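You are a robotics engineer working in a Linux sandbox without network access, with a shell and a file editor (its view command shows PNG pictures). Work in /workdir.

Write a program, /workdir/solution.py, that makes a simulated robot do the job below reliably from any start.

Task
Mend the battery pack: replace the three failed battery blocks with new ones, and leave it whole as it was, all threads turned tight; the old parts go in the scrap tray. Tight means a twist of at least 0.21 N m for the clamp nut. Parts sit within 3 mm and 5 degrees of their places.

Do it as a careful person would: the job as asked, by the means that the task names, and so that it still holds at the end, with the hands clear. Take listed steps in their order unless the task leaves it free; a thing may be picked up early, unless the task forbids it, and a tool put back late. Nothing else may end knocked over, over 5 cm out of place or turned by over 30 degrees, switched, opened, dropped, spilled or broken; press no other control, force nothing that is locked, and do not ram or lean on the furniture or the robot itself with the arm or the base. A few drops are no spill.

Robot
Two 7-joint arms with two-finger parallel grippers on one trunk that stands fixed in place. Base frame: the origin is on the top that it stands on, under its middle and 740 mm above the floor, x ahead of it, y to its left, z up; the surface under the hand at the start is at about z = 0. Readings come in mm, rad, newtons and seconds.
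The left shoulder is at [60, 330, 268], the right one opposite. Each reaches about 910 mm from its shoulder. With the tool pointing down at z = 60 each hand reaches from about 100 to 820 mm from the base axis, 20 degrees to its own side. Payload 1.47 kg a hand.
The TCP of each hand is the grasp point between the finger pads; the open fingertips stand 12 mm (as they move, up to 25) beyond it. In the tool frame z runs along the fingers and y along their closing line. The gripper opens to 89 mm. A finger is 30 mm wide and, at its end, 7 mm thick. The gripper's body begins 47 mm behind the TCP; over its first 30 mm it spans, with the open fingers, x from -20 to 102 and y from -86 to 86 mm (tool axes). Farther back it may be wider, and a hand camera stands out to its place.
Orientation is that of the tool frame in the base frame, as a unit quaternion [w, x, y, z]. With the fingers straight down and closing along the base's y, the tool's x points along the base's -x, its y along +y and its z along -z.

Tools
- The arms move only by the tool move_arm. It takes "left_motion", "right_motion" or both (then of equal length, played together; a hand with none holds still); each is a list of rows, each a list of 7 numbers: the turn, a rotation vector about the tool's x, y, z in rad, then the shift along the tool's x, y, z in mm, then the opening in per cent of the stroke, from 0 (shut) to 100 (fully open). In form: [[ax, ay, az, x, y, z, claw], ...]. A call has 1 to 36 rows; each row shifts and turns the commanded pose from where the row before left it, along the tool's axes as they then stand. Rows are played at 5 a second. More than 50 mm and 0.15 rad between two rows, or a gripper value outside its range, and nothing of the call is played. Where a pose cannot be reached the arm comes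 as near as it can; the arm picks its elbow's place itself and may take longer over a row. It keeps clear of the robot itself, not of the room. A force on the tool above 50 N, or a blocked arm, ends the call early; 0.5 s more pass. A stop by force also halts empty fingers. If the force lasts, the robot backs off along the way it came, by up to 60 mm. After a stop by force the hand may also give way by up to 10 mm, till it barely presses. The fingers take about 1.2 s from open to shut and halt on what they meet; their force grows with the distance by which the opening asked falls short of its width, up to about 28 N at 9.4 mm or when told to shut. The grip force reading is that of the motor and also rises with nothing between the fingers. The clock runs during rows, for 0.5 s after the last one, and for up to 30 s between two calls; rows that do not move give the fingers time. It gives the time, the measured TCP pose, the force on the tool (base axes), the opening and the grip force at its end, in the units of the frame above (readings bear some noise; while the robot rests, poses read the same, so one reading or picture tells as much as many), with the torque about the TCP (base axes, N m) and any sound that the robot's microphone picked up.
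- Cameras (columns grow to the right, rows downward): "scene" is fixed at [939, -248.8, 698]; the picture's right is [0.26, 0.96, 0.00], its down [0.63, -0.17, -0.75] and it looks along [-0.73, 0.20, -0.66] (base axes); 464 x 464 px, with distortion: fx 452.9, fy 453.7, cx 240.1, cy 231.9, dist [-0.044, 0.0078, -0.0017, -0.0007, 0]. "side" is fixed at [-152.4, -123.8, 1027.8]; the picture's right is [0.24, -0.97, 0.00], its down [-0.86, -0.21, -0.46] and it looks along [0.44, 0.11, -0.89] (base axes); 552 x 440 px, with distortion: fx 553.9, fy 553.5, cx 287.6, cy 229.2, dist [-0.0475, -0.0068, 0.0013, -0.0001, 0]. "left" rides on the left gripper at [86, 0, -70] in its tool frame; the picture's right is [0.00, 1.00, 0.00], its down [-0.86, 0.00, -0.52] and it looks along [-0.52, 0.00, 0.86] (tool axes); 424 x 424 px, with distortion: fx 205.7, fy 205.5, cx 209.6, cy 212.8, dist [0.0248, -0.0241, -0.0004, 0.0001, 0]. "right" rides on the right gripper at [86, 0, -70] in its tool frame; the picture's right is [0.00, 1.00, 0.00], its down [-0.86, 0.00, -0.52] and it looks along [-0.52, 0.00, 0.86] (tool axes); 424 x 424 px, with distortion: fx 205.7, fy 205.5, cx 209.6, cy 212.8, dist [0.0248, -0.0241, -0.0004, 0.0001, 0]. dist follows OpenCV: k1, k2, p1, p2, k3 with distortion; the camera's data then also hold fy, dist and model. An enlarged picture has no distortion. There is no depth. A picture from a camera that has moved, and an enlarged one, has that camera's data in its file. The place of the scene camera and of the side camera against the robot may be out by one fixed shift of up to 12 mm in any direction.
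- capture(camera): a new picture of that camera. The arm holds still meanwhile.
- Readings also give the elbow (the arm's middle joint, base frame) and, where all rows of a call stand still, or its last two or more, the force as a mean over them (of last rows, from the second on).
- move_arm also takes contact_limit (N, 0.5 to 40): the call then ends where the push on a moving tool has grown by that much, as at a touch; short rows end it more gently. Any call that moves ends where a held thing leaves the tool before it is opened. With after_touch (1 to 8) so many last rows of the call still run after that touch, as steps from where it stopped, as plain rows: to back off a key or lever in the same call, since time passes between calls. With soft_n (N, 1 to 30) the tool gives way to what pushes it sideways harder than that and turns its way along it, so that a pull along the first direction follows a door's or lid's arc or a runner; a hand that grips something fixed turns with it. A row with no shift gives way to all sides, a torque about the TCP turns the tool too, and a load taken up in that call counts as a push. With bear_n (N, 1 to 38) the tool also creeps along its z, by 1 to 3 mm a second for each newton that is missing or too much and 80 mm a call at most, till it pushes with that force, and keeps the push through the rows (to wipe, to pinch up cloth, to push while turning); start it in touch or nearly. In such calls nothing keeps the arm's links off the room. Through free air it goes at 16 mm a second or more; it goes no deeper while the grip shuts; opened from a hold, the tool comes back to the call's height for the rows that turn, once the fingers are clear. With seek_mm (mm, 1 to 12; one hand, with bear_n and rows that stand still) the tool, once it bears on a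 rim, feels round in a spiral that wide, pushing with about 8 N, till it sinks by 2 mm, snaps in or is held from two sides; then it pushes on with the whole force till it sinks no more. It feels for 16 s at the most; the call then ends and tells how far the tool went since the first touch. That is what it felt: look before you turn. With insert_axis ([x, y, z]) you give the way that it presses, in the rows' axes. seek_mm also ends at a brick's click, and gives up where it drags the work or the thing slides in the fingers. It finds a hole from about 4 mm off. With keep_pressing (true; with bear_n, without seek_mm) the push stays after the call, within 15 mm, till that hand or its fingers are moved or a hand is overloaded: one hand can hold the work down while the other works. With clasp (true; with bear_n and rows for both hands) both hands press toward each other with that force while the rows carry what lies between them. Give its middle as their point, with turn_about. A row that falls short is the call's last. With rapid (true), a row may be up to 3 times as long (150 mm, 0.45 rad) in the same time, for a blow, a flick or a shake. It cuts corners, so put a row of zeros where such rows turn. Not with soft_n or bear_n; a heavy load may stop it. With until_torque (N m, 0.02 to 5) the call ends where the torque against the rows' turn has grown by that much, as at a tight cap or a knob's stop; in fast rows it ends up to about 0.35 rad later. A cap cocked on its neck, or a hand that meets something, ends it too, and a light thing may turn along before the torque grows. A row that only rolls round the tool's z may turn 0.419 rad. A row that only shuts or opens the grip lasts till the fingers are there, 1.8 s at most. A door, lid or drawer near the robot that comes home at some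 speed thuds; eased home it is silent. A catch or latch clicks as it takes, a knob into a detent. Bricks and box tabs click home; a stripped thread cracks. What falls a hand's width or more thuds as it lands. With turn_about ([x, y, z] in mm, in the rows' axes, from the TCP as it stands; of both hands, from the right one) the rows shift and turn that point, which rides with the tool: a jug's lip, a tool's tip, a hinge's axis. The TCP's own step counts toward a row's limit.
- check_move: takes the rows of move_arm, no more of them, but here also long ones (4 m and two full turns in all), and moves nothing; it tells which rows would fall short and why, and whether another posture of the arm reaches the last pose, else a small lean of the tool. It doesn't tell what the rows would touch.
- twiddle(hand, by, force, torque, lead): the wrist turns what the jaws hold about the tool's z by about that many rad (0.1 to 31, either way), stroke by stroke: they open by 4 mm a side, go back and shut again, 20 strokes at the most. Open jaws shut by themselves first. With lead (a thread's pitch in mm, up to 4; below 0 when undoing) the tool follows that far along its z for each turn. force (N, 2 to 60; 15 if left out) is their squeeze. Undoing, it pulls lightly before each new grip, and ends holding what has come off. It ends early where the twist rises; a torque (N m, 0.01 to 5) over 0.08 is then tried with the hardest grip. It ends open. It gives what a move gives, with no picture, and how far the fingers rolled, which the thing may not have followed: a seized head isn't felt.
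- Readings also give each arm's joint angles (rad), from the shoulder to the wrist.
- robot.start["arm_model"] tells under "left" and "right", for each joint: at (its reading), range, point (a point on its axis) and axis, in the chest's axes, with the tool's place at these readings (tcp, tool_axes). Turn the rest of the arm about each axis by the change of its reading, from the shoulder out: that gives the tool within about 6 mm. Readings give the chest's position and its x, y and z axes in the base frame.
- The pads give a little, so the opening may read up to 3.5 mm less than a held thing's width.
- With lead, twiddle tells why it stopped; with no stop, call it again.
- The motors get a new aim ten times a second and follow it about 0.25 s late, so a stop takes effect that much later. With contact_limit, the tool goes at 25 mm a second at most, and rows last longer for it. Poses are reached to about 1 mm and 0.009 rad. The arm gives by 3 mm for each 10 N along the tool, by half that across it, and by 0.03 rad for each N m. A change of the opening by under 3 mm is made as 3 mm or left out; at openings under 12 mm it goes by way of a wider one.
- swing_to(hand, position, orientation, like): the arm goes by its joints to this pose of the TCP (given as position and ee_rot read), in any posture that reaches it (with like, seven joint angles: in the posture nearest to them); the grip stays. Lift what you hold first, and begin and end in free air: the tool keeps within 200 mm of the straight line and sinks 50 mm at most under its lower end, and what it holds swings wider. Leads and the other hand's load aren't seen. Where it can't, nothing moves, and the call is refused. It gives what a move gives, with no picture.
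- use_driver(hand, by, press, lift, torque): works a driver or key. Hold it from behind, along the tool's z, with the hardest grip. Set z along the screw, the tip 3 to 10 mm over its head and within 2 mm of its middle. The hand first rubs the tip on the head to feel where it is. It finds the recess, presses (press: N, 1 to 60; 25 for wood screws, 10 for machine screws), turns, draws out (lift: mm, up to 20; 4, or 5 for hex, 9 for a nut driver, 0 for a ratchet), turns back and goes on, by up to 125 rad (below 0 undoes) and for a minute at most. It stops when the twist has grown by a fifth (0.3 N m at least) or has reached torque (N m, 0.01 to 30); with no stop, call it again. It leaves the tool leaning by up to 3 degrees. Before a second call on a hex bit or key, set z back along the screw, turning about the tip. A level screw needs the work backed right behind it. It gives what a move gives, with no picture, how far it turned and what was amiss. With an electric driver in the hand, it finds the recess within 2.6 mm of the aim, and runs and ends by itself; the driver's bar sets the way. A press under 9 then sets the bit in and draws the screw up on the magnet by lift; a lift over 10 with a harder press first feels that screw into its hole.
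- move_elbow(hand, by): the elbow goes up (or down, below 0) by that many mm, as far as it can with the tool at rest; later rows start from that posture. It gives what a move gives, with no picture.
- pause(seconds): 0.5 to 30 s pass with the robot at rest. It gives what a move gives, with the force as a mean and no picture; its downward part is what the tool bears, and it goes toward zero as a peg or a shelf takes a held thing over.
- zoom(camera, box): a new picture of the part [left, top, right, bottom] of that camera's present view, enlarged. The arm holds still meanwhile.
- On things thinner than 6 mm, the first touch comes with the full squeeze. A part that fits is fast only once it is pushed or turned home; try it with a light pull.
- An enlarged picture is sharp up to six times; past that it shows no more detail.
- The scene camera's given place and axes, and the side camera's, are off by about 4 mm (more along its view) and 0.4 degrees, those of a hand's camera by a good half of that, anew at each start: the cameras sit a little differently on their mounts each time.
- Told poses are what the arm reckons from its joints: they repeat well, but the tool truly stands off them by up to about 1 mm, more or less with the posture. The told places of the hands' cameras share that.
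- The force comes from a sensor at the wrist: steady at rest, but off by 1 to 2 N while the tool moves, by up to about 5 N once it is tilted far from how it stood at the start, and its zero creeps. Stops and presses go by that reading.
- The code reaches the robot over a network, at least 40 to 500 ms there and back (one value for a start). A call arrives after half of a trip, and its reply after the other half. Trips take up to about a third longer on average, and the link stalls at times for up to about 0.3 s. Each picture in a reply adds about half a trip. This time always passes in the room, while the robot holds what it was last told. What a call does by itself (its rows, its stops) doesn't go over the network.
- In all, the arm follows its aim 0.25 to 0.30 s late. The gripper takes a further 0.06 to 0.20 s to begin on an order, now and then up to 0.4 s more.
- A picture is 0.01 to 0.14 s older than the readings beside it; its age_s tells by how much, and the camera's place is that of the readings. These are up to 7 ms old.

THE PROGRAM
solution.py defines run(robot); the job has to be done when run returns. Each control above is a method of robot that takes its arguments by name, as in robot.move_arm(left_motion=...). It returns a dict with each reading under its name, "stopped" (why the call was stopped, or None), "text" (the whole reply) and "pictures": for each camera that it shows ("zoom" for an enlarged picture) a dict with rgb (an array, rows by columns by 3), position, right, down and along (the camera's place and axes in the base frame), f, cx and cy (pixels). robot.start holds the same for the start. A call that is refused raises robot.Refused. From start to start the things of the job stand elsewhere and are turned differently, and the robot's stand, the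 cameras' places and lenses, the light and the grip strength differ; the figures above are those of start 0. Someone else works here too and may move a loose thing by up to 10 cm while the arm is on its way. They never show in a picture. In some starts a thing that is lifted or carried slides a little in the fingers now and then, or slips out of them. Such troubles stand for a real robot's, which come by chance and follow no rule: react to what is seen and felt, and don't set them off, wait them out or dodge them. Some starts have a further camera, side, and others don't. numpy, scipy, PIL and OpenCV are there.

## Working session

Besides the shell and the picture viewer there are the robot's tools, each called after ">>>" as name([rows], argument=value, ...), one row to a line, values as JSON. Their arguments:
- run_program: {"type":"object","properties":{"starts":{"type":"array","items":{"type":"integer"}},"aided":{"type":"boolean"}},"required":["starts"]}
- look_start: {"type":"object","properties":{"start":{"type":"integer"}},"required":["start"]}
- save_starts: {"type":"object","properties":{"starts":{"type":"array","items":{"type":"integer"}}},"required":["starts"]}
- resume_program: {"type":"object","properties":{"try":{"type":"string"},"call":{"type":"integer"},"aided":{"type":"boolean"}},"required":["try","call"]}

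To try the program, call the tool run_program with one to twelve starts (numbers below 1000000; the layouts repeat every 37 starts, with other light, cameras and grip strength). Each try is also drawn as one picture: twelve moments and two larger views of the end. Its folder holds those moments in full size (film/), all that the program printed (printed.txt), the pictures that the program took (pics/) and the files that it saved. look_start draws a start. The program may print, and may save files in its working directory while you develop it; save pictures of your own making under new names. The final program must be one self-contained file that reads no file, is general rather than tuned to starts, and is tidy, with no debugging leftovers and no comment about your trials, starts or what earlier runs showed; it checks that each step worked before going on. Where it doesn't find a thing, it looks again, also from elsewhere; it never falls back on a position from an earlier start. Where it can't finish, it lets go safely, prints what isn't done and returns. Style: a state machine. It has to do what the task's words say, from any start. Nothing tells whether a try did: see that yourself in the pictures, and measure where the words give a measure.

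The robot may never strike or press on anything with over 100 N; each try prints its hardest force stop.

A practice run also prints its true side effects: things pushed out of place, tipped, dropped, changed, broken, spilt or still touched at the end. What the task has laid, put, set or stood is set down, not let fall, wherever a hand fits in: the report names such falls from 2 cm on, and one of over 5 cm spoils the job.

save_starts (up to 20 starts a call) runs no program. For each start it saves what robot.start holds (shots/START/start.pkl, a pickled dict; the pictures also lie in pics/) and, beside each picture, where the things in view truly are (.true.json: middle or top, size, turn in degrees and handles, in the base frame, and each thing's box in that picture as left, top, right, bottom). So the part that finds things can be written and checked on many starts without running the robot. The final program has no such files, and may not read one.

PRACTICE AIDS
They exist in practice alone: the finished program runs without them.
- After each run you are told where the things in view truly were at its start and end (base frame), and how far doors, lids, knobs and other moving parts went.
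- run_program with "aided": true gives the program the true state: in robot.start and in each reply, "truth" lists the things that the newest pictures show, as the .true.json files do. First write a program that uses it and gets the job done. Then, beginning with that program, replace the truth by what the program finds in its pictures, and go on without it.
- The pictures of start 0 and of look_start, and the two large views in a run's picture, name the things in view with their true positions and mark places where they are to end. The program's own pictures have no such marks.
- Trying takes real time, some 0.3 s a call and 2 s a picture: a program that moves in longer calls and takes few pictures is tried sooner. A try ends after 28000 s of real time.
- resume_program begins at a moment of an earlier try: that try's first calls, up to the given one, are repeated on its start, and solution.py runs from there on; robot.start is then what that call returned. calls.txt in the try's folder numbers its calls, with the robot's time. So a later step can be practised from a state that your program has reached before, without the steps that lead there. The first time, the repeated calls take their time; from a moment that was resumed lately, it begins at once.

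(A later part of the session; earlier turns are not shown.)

```bash
cd /workdir && cat src/g_job.py
```

```text
# ---------------------------------------------------------------- the job

class State(Enum):
    SURVEY = auto()
    CALIBRATE = auto()
    READ_BLOCKS = auto()
    MAKE_ROOM = auto()
    UNDO_NUT = auto()
    LIFT_BAR = auto()
    SCRAP_BLOCK = auto()
    FIT_BLOCK = auto()
    FIT_BAR = auto()
    START_NUT = auto()
    TIGHTEN_NUT = auto()
    PUT_ASIDE = auto()
    SEARCH = auto()
    CLEAR_AWAY = auto()
    RECOVER = auto()
    FINISH = auto()


class Job(Hands):
    """The state machine. Each state is a method of the same name; what comes next follows from where the parts are."""

    STATES, SETBACKS = 200, 25      # at the most
    VIEWPOINTS = ((240, 200, 36), (430, 330, 200), (400, 150, 120), (300, 480, 290))   # x, y to the own side, winding

    def __init__(self, robot):
        pack, self.tray = Part('pack', PACK, np.eye(4)), Part('scrap tray', TRAY)
        self.nuts = [Part('clamp nut', NUT, pose(0, y, NUT_SEAT)) for y in (-STUD, STUD)]
        self.clamp = Part('clamp bar', CLAMP_BAR, CLAMP_SEAT)
        self.bus_bars = [Part('red bus bar', RED_BAR, RED_SEAT), Part('black bus bar', BLACK_BAR, BLACK_SEAT)]
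        self.blocks = [Part('block', NEW_BLOCK, pose(0, y, FLOOR)) for y in SLOTS]
        self.spares = [Part('new block', NEW_BLOCK) for _ in range(3)]
        self.failed, self.setbacks = [], 0
        self.parts = [pack, self.tray, *self.blocks, *self.spares, self.clamp, *self.bus_bars, *self.nuts]
        super().__init__(robot, pack, self.parts)

    def steps(self):
        """The steps of the job that are still to come, in their order, each with what it works on."""
        if any(part.pose is None for part in self.parts):
            yield State.SURVEY, self.pack
        yield from ((State.CALIBRATE, arm) for arm in self.arms if arm.pack is None)
        if not self.failed:
            yield State.READ_BLOCKS, self.pack
        if any(nut.arm is None for nut in self.nuts):
            yield State.MAKE_ROOM, self.pack
        spares = [block for block in self.spares if block.place != 'pack']
        if spares:
            yield from ((State.UNDO_NUT, nut) for nut in self.nuts if nut.place == 'pack')
            yield from ((State.LIFT_BAR, bar) for bar in (self.clamp, *self.bus_bars) if bar.place == 'pack')
        yield from ((State.SCRAP_BLOCK, block) for block in self.failed if block.place != 'tray')
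        yield from ((State.FIT_BLOCK, block) for block in spares)
        yield from ((State.FIT_BAR, bar) for bar in (*self.bus_bars, self.clamp) if bar.place != 'pack')
        yield from ((State.START_NUT, nut) for nut in self.nuts if nut.place != 'pack')
        yield from ((State.TIGHTEN_NUT, nut) for nut in self.nuts if not nut.fast)

    def next_state(self):
        """A full hand, a lost part and one that lies in the way come before the next step."""
        state, subject = next(self.steps(), (State.FINISH, None))
        if self.arm.load is not None:
            return State.PUT_ASIDE, self.arm.load
        for part in self.parts:
            if part.lost and state is not State.SURVEY:
                return State.SEARCH, part
        for part in self.parts:
            if part.place == 'astray' and part is not subject:
                return State.SCRAP_BLOCK if part in self.failed else State.CLEAR_AWAY, part
        return state, subject

    def run(self, refused):
        state, subject = self.next_state()
        for _ in range(self.STATES):
            if state is State.FINISH or self.setbacks > self.SETBACKS:
                break
            try:
                getattr(self, state.name.lower())(subject)
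                state, subject = self.next_state()
            except (Trouble, refused) as trouble:
                print(f'{state.name}: {trouble}')
                self.setbacks += 1
                state, subject = State.RECOVER, trouble
        self.finish(refused)

    # -- looking

    def overview(self, x, y, winding):
        views = []
        for self.arm in self.arms:
            if self.arm.load is None:
                self.arm.opening = Arm.STROKE
                self.travel(self.arm.upright(x, self.arm.sign * y, 380, winding))
                views.append(self.look(None))
        return views

    def find(self, views, parts, place, centre, half):
        """Places parts of one kind where the views show such a thing standing that is not yet known."""
        model, missing = parts[0].model, [part for part in parts if part.pose is None]
        hits = detect(views, model, centre, half, 2.5 if model.width else 4.0, len(parts) + 6) if missing else ()
        for score, T in hits:
            if missing and score > 0.6 and gap(raised(T, 2)[None, :3, 3], self.bench.things())[0] > 0:
                part = missing.pop(0)
                part.place, part.pose, part.lost = place, T, False
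        return not missing

    def survey(self, _):
        """Looks over the table with both hands, from more and more sides, until every part is found."""
        views = []
        for viewpoint in self.VIEWPOINTS:
            views += self.overview(*viewpoint)
            if self.pack.pose is None and self.find(views, [self.pack], 'pack', (350, 0), (220, 330)):
                for part in self.bench.contents(self.pack):
                    part.pose, part.lost = self.pack.pose @ part.home, False
                self.bench.chart(views, self.pack.pose)
            if self.pack.pose is not None and all([self.find(views, [self.tray], 'tray', (340, 0), (320, 630)),
                                                   self.find(views, self.spares, 'table', (340, 0), (320, 630))]):
                return
        raise Trouble('not everything is to be seen')

    def calibrate(self, arm):
        """Finds the pack as an arm reckons it, from fine marks seen with the wrist all round.

        Before the work has begun, that also gives the error in the mount of the arm's camera.
        """
        self.use(arm)
        arm.opening, gauge = Arm.STROKE, gauge_model(*(bar.place == 'pack' for bar in self.bus_bars))
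        if not self.failed:
            arm.mount, T = np.eye(4), self.pack.pose
            self.travel(arm.upright(*T[:2, 3], 290, 40))
            views = [arm.look(apply(T, patch(0, 0, PIN_TOP, 120, 360)))]
            T = detect(views, PACK, T[:2, 3], (24, 24), 3)[0][1]
            T, arm.mount, _ = fit(views, gauge, T, (5, 5, 0.01, 0.01, 0.01, 2), (6, 3, 1.5), MOUNT)
            self.bench.shift(self.pack, levelled(T, 0))
        T, views = self.pack.pose, []
        for k, (winding, height) in enumerate(product((40, 130, 220, 310), (190, 140))):
            end = 100 if (k + 1) // 2 % 2 else -100
            self.approach(arm.upright(*apply(T, (0, end, height)), winding))
            views.append(self.look(apply(T, patch(0, 1.1 * end, PIN_TOP, 96, 84))))
        T, mount, quality = fit(views, gauge, T, (5, 5, 0.01, 0.15, 0.15, 2), (8, 5, 3, 1.5, 1), MOUNT)
        if quality < 0.6:
            self.pack.lost = True
            raise Trouble(f'the pack is not seen well by the {arm.side} camera')
        if not self.failed:
            arm.mount = arm.mount @ mount
        arm.pack = levelled(T @ pose(z=PIN_TOP), 0)
        self.use(arm)

    def read_blocks(self, _):
        """Tells the failed blocks by their orange labels, which show between the bars."""
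        arm, views = self.arm, []
        poses = np.array([block.pose for block in self.blocks])
        for winding in (310, 220, 130, 40):
            self.travel(arm.upright(*arm.pack[:2, 3], 260, winding))
            views.append(self.look(apply(arm.pack, PACK.corners)))
            orange, green = (np.divide(*weigh(views, model.skin[model.skin[:, 6] > 2], poses, False))
                             for model in (FAILED_BLOCK, NEW_BLOCK))
            if (orange > green).sum() == len(self.spares) and abs(orange - green).min() > 0.25:
                self.failed = [block for block, failed in zip(self.blocks, orange > green) if failed]
                for block, spare in zip(self.failed, self.spares):
                    block.name, block.model, spare.home = 'failed block', FAILED_BLOCK, block.home
                return
        raise Trouble('the failed blocks cannot be told')

    def search(self, part):
        """Looks for a part round where it was, then over the whole table, and at last closely from all sides."""
        holder, before = part in (self.pack, self.tray), self.pack.pose
        if part.place == 'pack' and not holder:
            self.search(self.pack)
            part.lost = alike(before, self.pack.pose, 2, 1)
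            if not part.lost:
                return
        aboard = self.bench.contents(part)
        model = joined([(other.model, inv(part.pose) @ other.pose) for other in aboard]) if holder else part.model
        centre, turn = apply(part.pose, model.centre)[:2], 13 * self.setbacks
        for other in aboard:
            other.lost = True
        for arm in self.arms if part is self.pack else ():
            arm.pack = None

        def seen_at(centre, half):
            if not views:
                return None
            places = np.vstack([grid(centre, half, 6, z).reshape(-1, 3) for z in range(6, 125, 10)])
            T = locate(views, model, places, holder)
            match, gain = likeness(views, model, T)
            return T if match > (0.4 if holder else 0.58) and gain > 0.15 else None

        def look_round(centre, *viewpoint):
            self.use(self.arm if self.arm.load else self.nearest(pose(*centre)))
            self.arm.opening = 0 if self.arm.load else Arm.STROKE
            return self.orbit(centre, *viewpoint, turn)

        views = look_round(centre, 300, 0, None)
        T = seen_at(centre, (250, 250))
        for viewpoint in self.VIEWPOINTS:
            if T is None:
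                views += self.overview(*viewpoint)
                T = seen_at((330, 0), (330, 600))
        if T is not None:
            centre = apply(T, model.centre)[:2]
            self.check_others(views, (model, T))
            views = look_round(centre, 210, 50, apply(T, model.centre + (model.corners - model.centre) * 1.4))
            T = seen_at(centre, (model.half.max() + 20,) * 2)
        if T is None:
            raise Trouble(f'the {part.name} is nowhere to be seen')
        if holder and abs(wrap(heading(T) - heading(part.pose))) > 90:
            T = T @ pose(yaw=180)
        fitted, _, quality = fit(views, model, T, STANDING if holder else LYING)
        T = fitted if quality > GOOD_FIT and tilt(T) < 45 else T
        for other in aboard:
            other.lost = False
        if holder:
            self.bench.shift(part, levelled(T, 0))
        else:
            self.settle(part, T)

    def check_others(self, views, found):
        """Counts loose parts as lost that the views do not show where they were."""
        for part in self.parts:
            if part.place in ('table', 'astray') and not part.lost:
                seen = weigh(views, part.model.skin, part.pose[None])[1][0] * 300 ** 2 > part.model.half[:2].prod()
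                hidden = gap(apply(part.pose, part.model.corners), [found]).min() < 20
                part.lost = seen and not hidden and likeness(views, part.model, part.pose)[0] < 0.22

    def in_tray(self, part):
        body = apply(inv(self.tray.pose) @ part.pose, part.model.skin[:, :3])
        return (abs(body[:, :2]) < TRAY.half[:2]).all() and body[:, 2].min() < 12

    def settle(self, part, T):
        """Takes note of where a part was found."""
        part.pose, seat = T, self.pack.pose @ part.home
        in_tray = self.in_tray(part)
        if part in self.nuts:
            seat[2, 3] = np.clip(T[2, 3], NUT_SEAT, NUT_START)
        if (part.place == 'pack' or part in self.failed) and tilt(T) < 5 and alike(T, seat, 3, 360):
            part.place, part.pose = 'pack', seat
        elif in_tray and part in self.failed and not part.fell:
            part.place = 'tray'
        elif tilt(T) < 8 and T[2, 3] < 3.5 and not in_tray and gap(T[None, :3, 3], [(PACK, self.pack.pose)])[0] > 0:
            part.place, part.pose = 'table', levelled(T, 0)
        else:
            part.place = 'astray'

    # -- taking apart

    def make_room(self, _):
        """Chooses an arm and a spot on the table for each part that has to come off, the long ones first."""
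        for part in (self.clamp, *self.bus_bars, *self.nuts):
            arms = [self.nearest(part.pose)] if part.model is NUT else self.arms
            choices = [(*best, arm) for arm, grip in product(arms, part.model.usual_grips[:2])
                       if arm.takes(part.pose @ grip.pose) or part.model is NUT
                       for best in islice(self.bench.free_spots(arm, part, np.eye(4), grip.pose), 1)]
            if not choices:
                raise Trouble(f'there is no room for the {part.name}')
            _, part.spot, part.arm = min(choices, key=lambda choice: choice[0])

    @staticmethod
    def righting(part):
        """Prices a grip by how near it brings a part to standing, and an arm by whether it knows the part's seat."""
        return lambda arm, grip: 120 * grip.rests[0][0] + 15 * (part.arm not in (None, arm))

    def undo_nut(self, nut):
        arm = nut.arm
        nut.fast = False
        if not self.reach_for(nut, [arm], lambda _, grip: 1000 * grip.cost):
            return
        for _ in range(16):
            self.regrip(nut, -1)
            self.turn(nut, -arm.room(-1))
            if nut.pose[2, 3] > NUT_START - THREAD and not self.on_thread():
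                break
        else:
            raise Trouble('the clamp nut does not come off')
        arm.load, arm.held, nut.place = nut, inv(arm.grip.pose), 'hand'
        nut.pose = arm.pose @ arm.held
        self.rise()

    def lift_bar(self, bar):
        arm = bar.arm
        if self.reach_for(bar, [arm], lambda _, grip: 1000 * grip.cost):
            self.squeeze(bar)
            arm.hold(bar, bar.pose)
            arm.play(arm.line(raised(arm.aim, 16), 4))
            self.rise()

    def clear_away(self, part):
        self.pick(part, self.arms, self.righting(part))

    def put_aside(self, part):
        """Lays the load on the table, as near to standing as the grip allows, where it can be taken again."""
        arm = self.arm

        def promising(steps, spot):
            ways = self.bench.grasps(part, spot, [arm], self.righting(part))
            return steps % 1 or any(grip.cost == 0 or grip.rests[0][0] < steps for _, grip, _ in islice(ways, 1))

        def spots():
            for choosy, (steps, rest) in product((True, False), arm.grip.rests):
                free = (spot for _, spot in self.bench.free_spots(arm, part, rest, inv(arm.held)))
                yield from (spot for spot in islice(free, 40) if not choosy or promising(steps, spot))

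        spot = self.bring_over(spots())
        part.spot = None
        self.set_down(spot, 'table')

    def scrap_block(self, block):
        """Sets a block down in the tray. One that fell into it is set down anew, unless no hand gets to it."""
        if block.tries > 2 and self.in_tray(block):
            block.place = 'tray'
            return
        arm = self.nearest(self.tray.pose)
        if not self.pick(block, self.arms, lambda other, _: 300 * (other is not arm)) or self.arm is not arm:
            return
        for _ in range(3):
            before = self.tray.pose
            spot = self.bring_over(spot for _, rest in arm.grip.rests
                                   for _, spot in self.bench.free_spots(arm, block, rest, inv(arm.held), self.tray))
            if not self.sight(self.tray):
                self.search(self.tray)
            if alike(before, self.tray.pose, 6, 3):
                return self.set_down(spot, 'tray')
        raise Trouble('the scrap tray does not stay put')

    # -- putting together

    def fetch(self, part):
        """Takes a part up; tells whether it is held so that it can go into its seat."""
        def suits(arm, grip):
            seat = arm.pack @ part.home
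            return grip.cost == 0 and (arm is part.arm if part.model is NUT else arm.takes(seat @ grip.pose))

        def rank(arm, grip):
            return self.righting(part)(arm, grip) + 40 * (not suits(arm, grip))

        return self.pick(part, self.arms, rank) and suits(self.arm, self.arm.grip)

    def fit_block(self, block):
        if self.fetch(block):
            seat = self.arm.pack @ block.home
            self.insert(seat, POCKET, 4, prepare=self.see_load)
            self.let_go('pack', seat)
            self.rise()
            if not self.sight(block, strict=True):
                raise Trouble('the new block does not stand right in the pack')

    def fit_bar(self, bar):
        if self.fetch(bar):
            seat = self.arm.pack @ bar.home
            rim = (STUD_TOP if bar is self.clamp else PIN_TOP) - seat[2, 3]
            self.feel_load(seat, rim)
            self.insert(seat, rim, 4, lambda: bar is self.clamp or self.snaps())
            self.let_go('pack', seat)
            self.rise()
            handle = levelled(self.arm.aim, seat[2, 3] + 2 * bar.model.half[2])
            if bar is self.clamp and self.probe(handle) > 3:
                bar.place, bar.lost = 'astray', True
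                raise Trouble('the clamp bar does not lie flat')

    def start_nut(self, nut):
        """Sets a nut on its stud and runs it down; the first one not so far that it would tip the clamp bar."""
        def caught():
            nonlocal turned
            turned = arm.spin(raised(arm.aim, -0.5), (arm.pose @ arm.held)[:2, 3], arm.room(1), THREAD)[0]
            return self.on_thread()

        if not self.fetch(nut):
            return
        arm, turned = self.arm, 0
        stud = (arm.pack @ nut.home)[:2, 3]
        goal = arm.upright(*stud, 0, 180 + arm.sign * Arm.WRIST) @ arm.held
        self.insert(pose(*stud, NUT_START, heading(goal)), 0, SLIDE, caught)
        self.let_go('pack', pose(*stud, NUT_START - THREAD * turned / 360))
        while (angle := 360 * (nut.pose[2, 3] - NUT_SEAT - 0.3) / THREAD) > 30:
            self.regrip(nut, 1)
            if self.turn(nut, min(angle, arm.room(1)), until_torque=SNUG):
                break
        if all(other.place == 'pack' for other in self.nuts):
            self.wring(nut, SNUG)
        arm.set_fingers(NUT.width + 12)
        self.rise()

    def tighten_nut(self, nut):
        """Turns a nut well past the twist asked, or past enough of it if the fingers slip before."""
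        if self.reach_for(nut, [nut.arm], lambda _, grip: 1000 * grip.cost):
            nut.fast = self.wring(nut, TIGHT) > ENOUGH
            self.arm.set_fingers(NUT.width + 12)
            self.rise()
            if not nut.fast:
                raise Trouble('the clamp nut does not get tight')

    # -- setbacks and the end

    def recover(self, trouble):
        """Frees the working hand. Unless a part merely slipped out, the pack may have been pushed."""
        arm = self.arm
        arm.opening = arm.width + 3.5 if arm.load is None and arm.width > 6 and arm.opening == 0 else arm.opening
        arm.set_fingers(arm.opening)
        self.rise()
        if not isinstance(trouble, Slip) and arm.pack is not None and alike(arm.pose, arm.pack, 300, 360):
            self.arms[0].pack = self.arms[1].pack = None

    def finish(self, refused):
        left = [f"{state.name.lower().replace('_', ' ')} ({part.name})" for state, part in self.steps()]
        for step in (lambda: self.arm.load and self.put_aside(self.arm.load), lambda: self.recover(None),
                     lambda: [self.park(arm) for arm in self.arms]):
            try:
                step()
            except (Trouble, refused) as trouble:
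                print(f'FINISH: {trouble}')
        print('Not done: ' + ', '.join(left) if left else 'The pack is mended.')


def run(robot):
    Job(robot).run(robot.Refused)
```

```bash
cd /workdir && cat build.py dev/ed.py dev/harness.py dev/x9.py dev/st.py dev/drop.py dev/sum.sh; ls dev runs
```

```text
import sys,glob,argparse
ap=argparse.ArgumentParser(); ap.add_argument('--dev',action='store_true'); ap.add_argument('--resume'); ap.add_argument('--stop',default=''); ap.add_argument('--extra'); a=ap.parse_args()
s=''.join(open(f).read() for f in sorted(glob.glob('/workdir/src/*.py')))
if a.dev:
    call=int(a.resume.split('_')[-1][:-4]) if a.resume else 0
    s+=f"\nRESUME={('/workdir/'+a.resume) if a.resume else None!r}; CALL0={call}; STOP={a.stop.split(',') if a.stop else None!r}\n"+open('/workdir/dev/harness.py').read()
    if a.extra: s+='\n'+open(a.extra).read()
compile(s,'solution.py','exec'); open('/workdir/solution.py','w').write(s); print(len(s.splitlines()),'lines')
def sub(f,a,b,n=1):
    s=open(f).read(); assert s.count(a)>=1,(f,a); assert n!=1 or s.count(a)==1,(f,a,s.count(a)); open(f,'w').write(s.replace(a,b))
def cut(f,a,b,new):
    s=open(f).read(); i=s.index(a); j=s.index(b,i+1) if b else len(s); open(f,'w').write(s[:i]+new+s[j:])
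A='src/a_geom.py'; B='src/b_models.py'; C='src/c_vision.py'; D='src/d_arm.py'; E='src/e_bench.py'; F='src/f_hands.py'; G='src/g_job.py'; H='dev/harness.py'

# ======== dev harness (not part of the final program)
import pickle, os, sys, time, traceback
np.set_printoptions(precision=2, suppress=True, linewidth=220)
LOG = open('log.txt', 'w')
def log(*a): print(*a, file=LOG, flush=True)
gauge_model = cache(gauge_model); GAUGE = gauge_model(True, True); GAUGE0 = gauge_model(False, False); GAUGE1 = gauge_model(True, False); GAUGE2 = gauge_model(False, True)
MODELS = {k: v for k, v in globals().items() if isinstance(v, Model)}
def mname(m): return next((k for k, v in MODELS.items() if v is m), 'JOINED')
TRUE_NAME = {'NEW_BLOCK': 'battery block', 'FAILED_BLOCK': 'failed battery block', 'RED_BAR': 'red bus bar', 'BLACK_BAR': 'black bus bar',
             'CLAMP_BAR': 'clamp bar', 'NUT': 'clamp nut', 'TRAY': 'scrap tray', 'GAUGE': 'clamp bar'}
class D: calls = CALL0; truth = None; pic = 0; clock = 0.0; job = None; last = {}; t0 = time.process_time()
def yawp(T): return np.r_[T[:3, 3], heading(T)]
def who(k):
    names = []
    f = sys._getframe(k)
    while f is not None and len(names) < 2:
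        if not f.f_code.co_name.startswith('<') and f.f_code.co_name not in ('g', 'w'): names.append(f.f_code.co_name)
        f = f.f_back
    return '/'.join(names[::-1])
class Proxy:
    def __init__(s, r): s.r = r; s.start = r.start; s.Refused = r.Refused
    def __getattr__(s, name):
        f = getattr(s.r, name)
        def call(**kw):
            D.calls += 1
            cpu = time.process_time() - D.t0
            if cpu > 2.5: log(f'   CPU {cpu:.1f}')
            try: r = f(**kw)
            except Exception as e: log('REFUSED', name, e); raise
            finally: D.t0 = time.process_time()
            if r.get('truth') is not None and name in ('capture', 'zoom'): D.truth = r['truth']
            if name == 'move_arm':
                h = 'left' if 'left_motion' in kw else 'right'; rows = np.array(kw[h + '_motion']); D.clock = r['clock']; D.last = r
                ex = [l.replace('the force on the tool changed by as much as was asked; the commanded pose now lies on the row\'s line, as far along as the tool got', 'touch')[:170] for l in r['text'].split('\n') if not l.startswith(('left_', 'right_', 'chest', 'clock', 'stops so')) and 'joints allow' not in l]
                q = r[h + '_ee_rot']; R = Rotation.from_quat([*q[1:], q[0]]).as_matrix(); o = {k: v for k, v in kw.items() if 'motion' not in k}
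                log(f"{D.calls} {r['clock']:.1f} {h[0]} {who(3)} n{len(rows)} {list(o.values()) or ''} p{r[h+'_position']} y{np.degrees(np.arctan2(-R[0,1],R[1,1])):.1f} j{np.degrees(r[h+'_joint angles'][6]):.0f}",
                    f"F{np.round(r.get(h+'_mean force', r[h+'_ft_force']),1)} T{r[h+'_ft_torque'][2]} w{r[h+'_width']}", *ex)
            elif name in ('move_elbow', 'swing_to'):
                h = kw['hand']; log(f"{D.calls} {r['clock']:.1f} {h[0]} POSTURE {name} {who(3)} p{r[h+'_position']} j{np.degrees(r[h+'_joint angles']).round()} e{r[h+'_elbow']}")
            elif name == 'check_move' and 'fall short' in r['text']: log(D.calls, 'check', r['text'][:200])
            return r
        return call
def true_of(model, T):
    n = TRUE_NAME.get(mname(model))
    c = apply(T, (0, 0, 80) if model is GAUGE else model.centre)
    ts = [t for t in D.truth or [] if t['name'] == n and 'centre' in t]
    if not ts: return ''
    t = min(ts, key=lambda t: np.linalg.norm(np.array(t['centre']) - c))
    e = c - t['centre']; yw = t['yaw'] + (90 if 'block' in n or model is GAUGE or model is TRAY else 0)
    return f"err{e} dyaw{0 if model is NUT else wrap(heading(T) - yw, 360 if model is NEW_BLOCK else 180):.1f} tilt{t.get('tilt')}"
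_View = View.__init__
def view_init(s, picture, mount=np.eye(4), cover=()):
    _View(s, picture, mount, cover); D.pic += 1; s.n = D.pic
    p = {k: v for k, v in picture.items() if k != 'rgb'}; p['png'] = cv2.imencode('.png', picture['rgb'])[1]
    os.makedirs('v', exist_ok=True)
    a = D.job.arm if D.job else None
    s.saved = dict(pic=p, mount=mount, cover=list(cover), truth=D.truth, tool=a and a.pose, width=a and a.width, side=a and a.side)
    pickle.dump(s.saved, open(f'v/{D.pic:03d}.pkl', 'wb'))
View.__init__ = view_init
_expect = View.expect
def expect(s, things, table):
    s.saved.update(things=[(mname(m), T) for m, T in things], table=table); pickle.dump(s.saved, open(f'v/{s.n:03d}.pkl', 'wb'))
    return _expect(s, things, table)
View.expect = expect
FITS = []
def keep(**k): FITS.append(k); pickle.dump(FITS, open('fits.pkl', 'wb'))
_fit = fit
def fit(views, model, T, spread, *a, **k):
    r = _fit(views, model, T, spread, *a, **k)
    log(f"   FIT {who(2)} v{views[0].n} {mname(model)} q{r[2]:.2f} d{untwist(inv(T) @ r[0])}", true_of(model, r[0]), f"mount{untwist(r[1])}" if 'GAUGE' in mname(model) else '', f"at{yawp(r[0] @ pose(z=PIN_TOP))}" if 'GAUGE' in mname(model) else '')
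    keep(who=who(2), views=[v.n for v in views], model=mname(model), prior=T, spread=spread, args=a, result=r[0], q=r[2])
    return r
_detect = detect
def detect(views, model, *a, **k):
    r = _detect(views, model, *a, **k)
    log(f"   DETECT v{views[0].n} {mname(model)}", [(round(float(s), 2), *np.round(yawp(T)[[0, 1, 3]]).astype(int).tolist()) for s, T in r[:5]])
    return r
_likeness = likeness
def likeness(views, model, T):
    r = _likeness(views, model, T)
    log(f"   LIKE {who(2)} v{[v.n for v in views]} {mname(model)} at{apply(T, model.centre)} tilt{tilt(T):.0f} match{r[0]:.2f} gain{r[1]:.2f}", true_of(model, T))
    keep(who=who(2), views=[v.n for v in views], model=mname(model), result=T, q=r[0])
    return r
def after(cls, name, note):
    f = getattr(cls, name)
    def w(*a, **k):
        r = f(*a, **k); log('   ' + name.upper(), note(r, *a)); return r
    setattr(cls, name, w)
after(Job, 'settle', lambda r, s, part, T: f'{part.name} {part.place} {yawp(part.pose)} tilt {tilt(T):.0f} {true_of(part.model, T)}')
after(Hands, 'see_load', lambda r, s: f'{untwist(s.arm.held @ s.arm.grip.pose)}')
after(Hands, 'feel_load', lambda r, s, *a: f'{untwist(s.arm.held @ s.arm.grip.pose)}')
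after(Bench, 'chart', lambda r, s, *a: f'top {s.top.ravel()} leaflet {[yawp(T) for m, T in s.fixtures[5:]]}')
after(Job, 'make_room', lambda r, s, *a: [(p.name, p.arm.side, np.round(yawp(p.spot)).tolist()) for p in s.parts if p.spot is not None])
after(Hands, 'bring_over', lambda r, s, *a: f'{yawp(r)} tilt {tilt(r):.0f}')
after(Hands, 'probe', lambda r, *a: f'{r:.1f}')
_close_in = Hands.close_in
def close_in(s, part):
    g = s.arm.grip; T = part.pose @ g.pose
    log(f"   GRIP {s.arm.side} {part.name} {part.place} cost{g.cost:.0f} width{g.width:.1f} open{s.arm.opening} steps{g.rests[0][0]} tool{yawp(T)} lean{180 - tilt(T):.0f} wind{s.arm.winding(T):.0f}")
    return _close_in(s, part)
Hands.close_in = close_in
CLASSES = (Job, Arm, Part, Bench, View, Grip)
class P(pickle.Pickler):
    def persistent_id(s, o):
        if isinstance(o, Proxy): return 'robot'
        if isinstance(o, Model): return mname(o)
        if isinstance(o, type) and o in CLASSES: return o.__name__
class U(pickle.Unpickler):
    def persistent_load(s, k): return D.robot if k == 'robot' else globals()[k]
def wrap_state(name):
    f = getattr(Job, name)
    def g(s, subject):
        if sys._getframe(1).f_code.co_name == 'run':
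            log(f"=== {name} {getattr(subject, 'name', getattr(subject, 'side', ''))} call {D.calls} t {D.clock:.0f}")
            P(open(f'state_{D.calls}.pkl', 'wb')).dump(s)
            if STOP and name in STOP: raise KeyboardInterrupt
        try: return f(s, subject)
        except Trouble as e: log('!!! TROUBLE', name, e); raise
    setattr(Job, name, g)
for st in State:
    if st.name not in ('FINISH', 'DONE'): wrap_state(st.name.lower())
def run(robot):
    D.robot = Proxy(robot); D.truth = robot.start.get('truth')
    D.job = job = U(open(RESUME, 'rb')).load() if RESUME else Job(D.robot)
    for arm in job.arms:
        for k, v in dict(barred=[], popped=False).items(): arm.__dict__.setdefault(k, v)
    if RESUME and len(job.bench.fixtures) == 4:
        job.bench.fixtures[3:3] = [(WALL, pose(350, side * (max(side * edge, 540) + 120 + WALL.half[1]))) for side, edge in zip((-1, 1), job.bench.top[:, 1])]
    try:
        if 'experiment' in globals(): experiment(job)
        else: job.run(robot.Refused)
    except KeyboardInterrupt: print('stopped')
    except Exception: log(traceback.format_exc()); print(traceback.format_exc()[-600:])
    print(f'clock {D.clock:.0f} calls {D.calls}')
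def experiment(job):
    R = D.robot
    def truth(part, u=None):
        job.arm.look(None)
        t = [t for t in D.truth if t['name'] == part.name]
        if not t: R.capture(camera='scene'); t = [t for t in D.truth if t['name'] == part.name]
        t = t[0]; log('TRUE', part.name, t['centre'], t['yaw'], t.get('tilt'))
        Ts = [pose(*t['centre'], t['yaw']) @ pose(roll=k * (t.get('tilt') or 0)) @ pose(*-part.model.centre) for k in (1, -1)]
        part.pose = max(Ts, key=lambda T: -T[:3, 2] @ u); part.place = 'astray'; part.lost = False
        return tilt(part.pose)
    def cycle(part, grips, width, roll, slide, extra=3.4):
        arm = job.arm
        g = min(grips, key=lambda g: abs(arm.winding(part.pose @ g) - 180))
        rests = [(0.5, part.model.stance(pose(roll=k * roll))) for k in (1, -1)]
        rests = [(s, T) for s, T in rests if (T @ g)[2, 2] < -0.5]
        arm.grip = Grip(g, width, 20, rests[:1]); arm.opening = width + 12
        tool = part.pose @ g
        job.approach(tool); job.advance(tool, 2.5); job.squeeze(part); arm.hold(part, part.pose); job.rise()
        spot = job.bring_over(s for _, s in job.bench.free_spots(arm, part, rests[0][1], inv(arm.held)))
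        goal = spot @ inv(arm.held)
        job.advance(goal, SLIDE, overshoot=6)
        low = apply(arm.pose, gripper_points(width))[:, 2].min()
        log(f'TOUCH above {(arm.pose - goal)[2, 3]:.1f} finger {low:.1f} lean {180 - tilt(arm.pose):.0f} F {arm.read("ft_force")}')
        away = -arm.aim[:3, 2] * (1, 1, 0); away /= np.linalg.norm(away)
        arm.unload('astray')
        arm.opening = width + extra
        arm.play([pose(*(extra * 0.32 * away + (0, 0, extra * 0.39 + 0.3))) @ arm.aim] * 3)
        arm.play(arm.line(pose(*(slide * away)) @ arm.aim, 2))
        job.rise()
        return away
    def series(part, u, trials):
        half = part.model.half[1]
        a = truth(part, u)
        for depth, roll, slide, extra in trials:
            for k in range(2):
                if a < 20:
                    log('TIP')
                    grips = [pose(z=part.model.height + 3, yaw=k) @ DOWN for k in (0, 180)]
                    a = truth(part, -cycle(part, grips, part.model.width, 56, 25, 8))
            if a < 20: return
            up = np.sign(part.pose[2, 1])
            grips = [pose(0, up * (half - depth + fingertip(24)), 12) @ pose(roll=90 * up) @ pose(yaw=k) for k in (0, 180)]
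            log(f'RIGHT depth {depth} roll {roll} slide {slide} extra {extra}')
            a = truth(part, cycle(part, grips, 24, roll, slide, extra))
    c = job.clamp; u = -c.pose[:3, 2] * (1, 1, 0); job.use(job.arms[1])
    series(c, u, ((9, 40, 14, 3.4), (11, 40, 14, 3.4), (13, 40, 14, 3.4), (11, 36, 14, 3.4), (11, 40, 22, 3.4)))
    bar = job.bus_bars[1]; arm = job.arms[0]; job.use(arm); arm.grip = bar.model.usual_grips[0]
    arm.grip = min(bar.model.usual_grips, key=lambda g: abs(arm.winding(bar.pose @ g.pose) - 180)); arm.opening = 26
    job.approach(bar.pose @ arm.grip.pose); job.advance(bar.pose @ arm.grip.pose, 2.5); job.squeeze(bar); arm.hold(bar, bar.pose)
    arm.play(arm.line(raised(arm.aim, 16), 4)); job.rise(); job.put_aside(bar)
    series(bar, bar.pose[:3, 1], ((6, 40, 14, 3.4), (8, 40, 14, 3.4), (10, 40, 14, 3.4), (8, 36, 14, 3.4), (8, 40, 22, 3.4)))
"""offline: load a pickled job state with the current source"""
import sys,glob,pickle,types
src=''.join(open(f).read() for f in sorted(glob.glob('/workdir/src/*.py')))
M=types.ModuleType('m'); exec(compile(src,'src','exec'),M.__dict__); globals().update({k:v for k,v in M.__dict__.items() if not k.startswith('__')})
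np.set_printoptions(precision=2,suppress=True,linewidth=200)
class U(pickle.Unpickler):
    def persistent_load(s,k): return None if k=='robot' else getattr(M,k)
def state(run,call):
    job=U(open(f'/workdir/runs/{run}/state_{call}.pkl','rb')).load()
    for arm in job.arms:
        for k,v in dict(barred=[],popped=False).items(): arm.__dict__.setdefault(k,v)
    if len(job.bench.fixtures)==4:
        job.bench.fixtures[3:3]=[(WALL,pose(350,side*(max(side*edge,540)+120+WALL.half[1]))) for side,edge in zip((-1,1),job.bench.top[:,1])]
    return job
def yawp(T): return np.r_[T[:3,3],heading(T)]
def plan(job,extra=(),name='/workdir/tmp/m.png'):
    b=job.bench; P=grid((350,0),(350,650),1.25,0)
    im=cv2.resize(np.clip(b.bare*4,0,120).astype(np.uint8),P.shape[1::-1]); im=cv2.cvtColor(im,cv2.COLOR_GRAY2BGR)
    im[np.min([gap(P+(0,0,z),b.things()) for z in (3,10,45,150)],0)<0]=(0,128,255)
    for pts,col in extra:
        for p in pts: cv2.circle(im,(int((p[1]+650)/1.25),int(p[0]/1.25)),1,col,-1)
    cv2.imwrite(name,im)
# dev only: lets go of the load at random on the way, to practise the recoveries
DROP_P, DROP_MAX = 0.45, 9
_travel = Hands.travel
def travel(s, target):
    arm = s.arm
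    if not hasattr(D, 'rng'): D.rng = np.random.default_rng(int(abs(D.robot.start['left_position'][0]) * 10) + CALL0); D.drops = 0
    if arm.load is not None and arm.grip.cost == 0 and D.drops < DROP_MAX and np.linalg.norm((arm.aim - target)[:2, 3]) > 60 and D.rng.random() < DROP_P:
        D.drops += 1
        path = s.bench.route(arm, target); k = int(D.rng.integers(max(len(path) - 1, 1)))
        if k > 30: arm.play(path[:k - 3]); path = path[k - 3:]; k = 3
        path = (path + [path[-1]] * 4)[:k + 4]
        rows = arm.rows(path)
        for r in rows[max(k - 1, 0):]: r[6] = 60
        arm.readings = arm.robot.move_arm(**{arm.side + '_motion': rows}); arm.aim, arm.landings = arm.pose, 0
        part = arm.unload('astray'); part.lost = part.fell = True
        arm.set_fingers(0)
        raise Slip(f'INJECTED drop of the {part.name} at {path[k][:3, 3]}')
    return _travel(s, target)
Hands.travel = travel
#!/bin/bash
# compact digest of a run's log
for r in "$@"; do echo "#### $r"; awk '
/^===/{printf "\n%s %s %s [%s t%s]", $2, $3=="call"?"":$3, ($4=="call"||$3=="call")?"":$4, $(NF-2), $NF; next}
/TROUBLE|Traceback|Error|REFUSED/{printf "\n   %s", substr($0,1,150); next}
/GAUGE/ && !/d\[.*mount.*xx/{for(i=1;i<=NF;i++) if($i~/^q0|^q1/) q=$i; if(match($0,/at\[.*\]/)) printf " %s %s", q, substr($0,RSTART,RLENGTH); next}
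/SETTLE|PROBE/{s=$0; gsub(/ +/," ",s); printf " %s", substr(s,1,110); next}
/_LOAD/{s=$0; gsub(/[\[\]]/," ",s); split(s,a," +"); printf " z%s", a[5]; next}
/GRIP/ && !/cost0 /{s=$0; gsub(/ +/," ",s); printf " {%s}", s; next}
/insert\/advance/{printf " I"; next}
/drag\//{printf " DRAG"; next}
/heard/{match($0,/heard: [a-z]+/); printf " <%s>", substr($0,RSTART+7,RLENGTH-7)}
/wring\/turn|turn\/spin n1 /{for(i=1;i<=NF;i++) if($i~/^T-?0/) printf " %d", 100*substr($i,2)}
/ check /{printf " chk"}
END{print ""}' runs/$r/log.txt; done
dev:
base.py
c1.py
c2.py
col.py
drop.py
e1.py
e10.py
e11.py
e2.py
e3.py
e4.py
e5.py
e6.py
e7.py
e8.py
e9.py
ed.py
fv.py
harness.py
lab.py
loc.py
meas.py
post.py
rect.py
st.py
sum.sh
t1.py
t2.py
t3.py
t4.py
t5.py
t6.py
t7.py
t8.py
t9.py
truthscene.py
viz.py
x1.py
x2.py
x3.py
x4.py
x5.py
x6.py
x7.py
x8.py
x9.py

runs:
002_start0
003_start0
004_start0
004_start1
004_start10
005_start1
006_start1
007_start1
008_start0
008_start10
008_start12
008_start13
008_start16
008_start18
008_start19
008_start2
008_start3
008_start5
008_start7
008_start8
009_start1
010_start1
011_start1
012_start37
012_start38
012_start41
012_start42
012_start43
012_start44
012_start45
012_start46
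013_start0
014_start0
014_start3
015_start0
015_start3
016_start3
017_start3
018_start3
019_start3
020_start3
021_start1
022_start1
023_start4
024_start0
024_start3
025_start12
025_start5
026_start39
026_start47
027_start39
028_start39
029_start47
030_start47
```

```bash
cd /workdir && cat dev/t9.py dev/t8.py; cp -r src old/src_v2c; nproc; free -g
```

```text
import sys; sys.path.insert(0,'/workdir/dev')
from st import *
def view(run,n):
    d=pickle.load(open(f'/workdir/runs/{run}/v/{n:03d}.pkl','rb')); p=dict(d['pic']); p['rgb']=cv2.imdecode(p['png'],1)
    v=View(p,d['mount'],d['cover']); v.d=d; return v
# tight fits of parts in the pack
for run in sorted(glob.glob('runs/02[1-9]_*')):
    run=run[5:]
    try: F=pickle.load(open(f'runs/{run}/fits.pkl','rb'))
    except Exception: continue
    seen=set()
    for f in F:
        if 'sight' in f['who'] and 'prior' in f and f['prior'][2,3]>5 and f['views'][0] not in seen:
            seen.add(f['views'][0]); v=view(run,f['views'][0])
            if 'things' not in v.d: continue
            v.expect([(getattr(M,m),T) for m,T in v.d['things']],v.d['table']); m=getattr(M,f['model'])
            T,_,q=fit([v],m,f['prior'],f['spread'],(2,1.5,1))
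            off=[round(fit([v],m,f['prior']@pose(*d),f['spread'],(2,1.5,1))[2],2) for d in ((6,0),(0,6),(-12,0),(0,-12),(42,0),(0,42))]
            print(run,f['views'][0],f['model'],f"wide {f['q']:.2f} tight {q:.2f}",untwist(inv(f['prior'])@T)[[0,1,5]],np.array(off))
import sys; sys.path.insert(0,'/workdir/dev')
from st import *
import time
job=state('026_start47',230); c=job.clamp
for arm in job.arms:
  for k in (0,180):
    up=np.sign(c.pose[2,1]); g=pose(0,up*(10-9+fingertip(24)),12)@pose(roll=90*up)@pose(yaw=k)
    rest=[T for T in (c.model.stance(pose(roll=s*40)) for s in (1,-1)) if (T@g)[2,2]<-0.5][0]
    t=time.time(); S=list(job.bench.free_spots(arm,c,rest,g))
    print(arm.side,k,len(S),round(time.time()-t,1),[(round(a),*yawp(T).round()[[0,1,3]].tolist(),round(arm.winding(T@g))) for a,T in S[:6]])
plan(job,[(apply(T,box((-150,150),(0,0),(0,0))),(0,255,0)) for a,T in S])
for i,(cost,key,arm,grip) in zip(range(0),[]): pass
for arm,grip,op in islice(job.bench.grasps(c,c.pose,job.arms,job.righting(c)),8): print(arm.side,round(grip.cost),grip.width,op,untwist(inv(c.pose)@c.pose@grip.pose)[:3],grip.rests[0][0])
print([(round(g.cost),round(g.width),g.pose[:3,3].round(1).tolist(),g.pose[:3,2].round(2).tolist(),[r[0] for r in g.rests]) for g in c.model.other_grips if abs(g.pose[2,1])>0.9 and abs(g.pose[0,3])<1 and g.pose[1,2]>0.99])
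2
               total        used        free      shared  buff/cache   available
Mem:               3           0           3           0           0           3
Swap:              0           0           0
```

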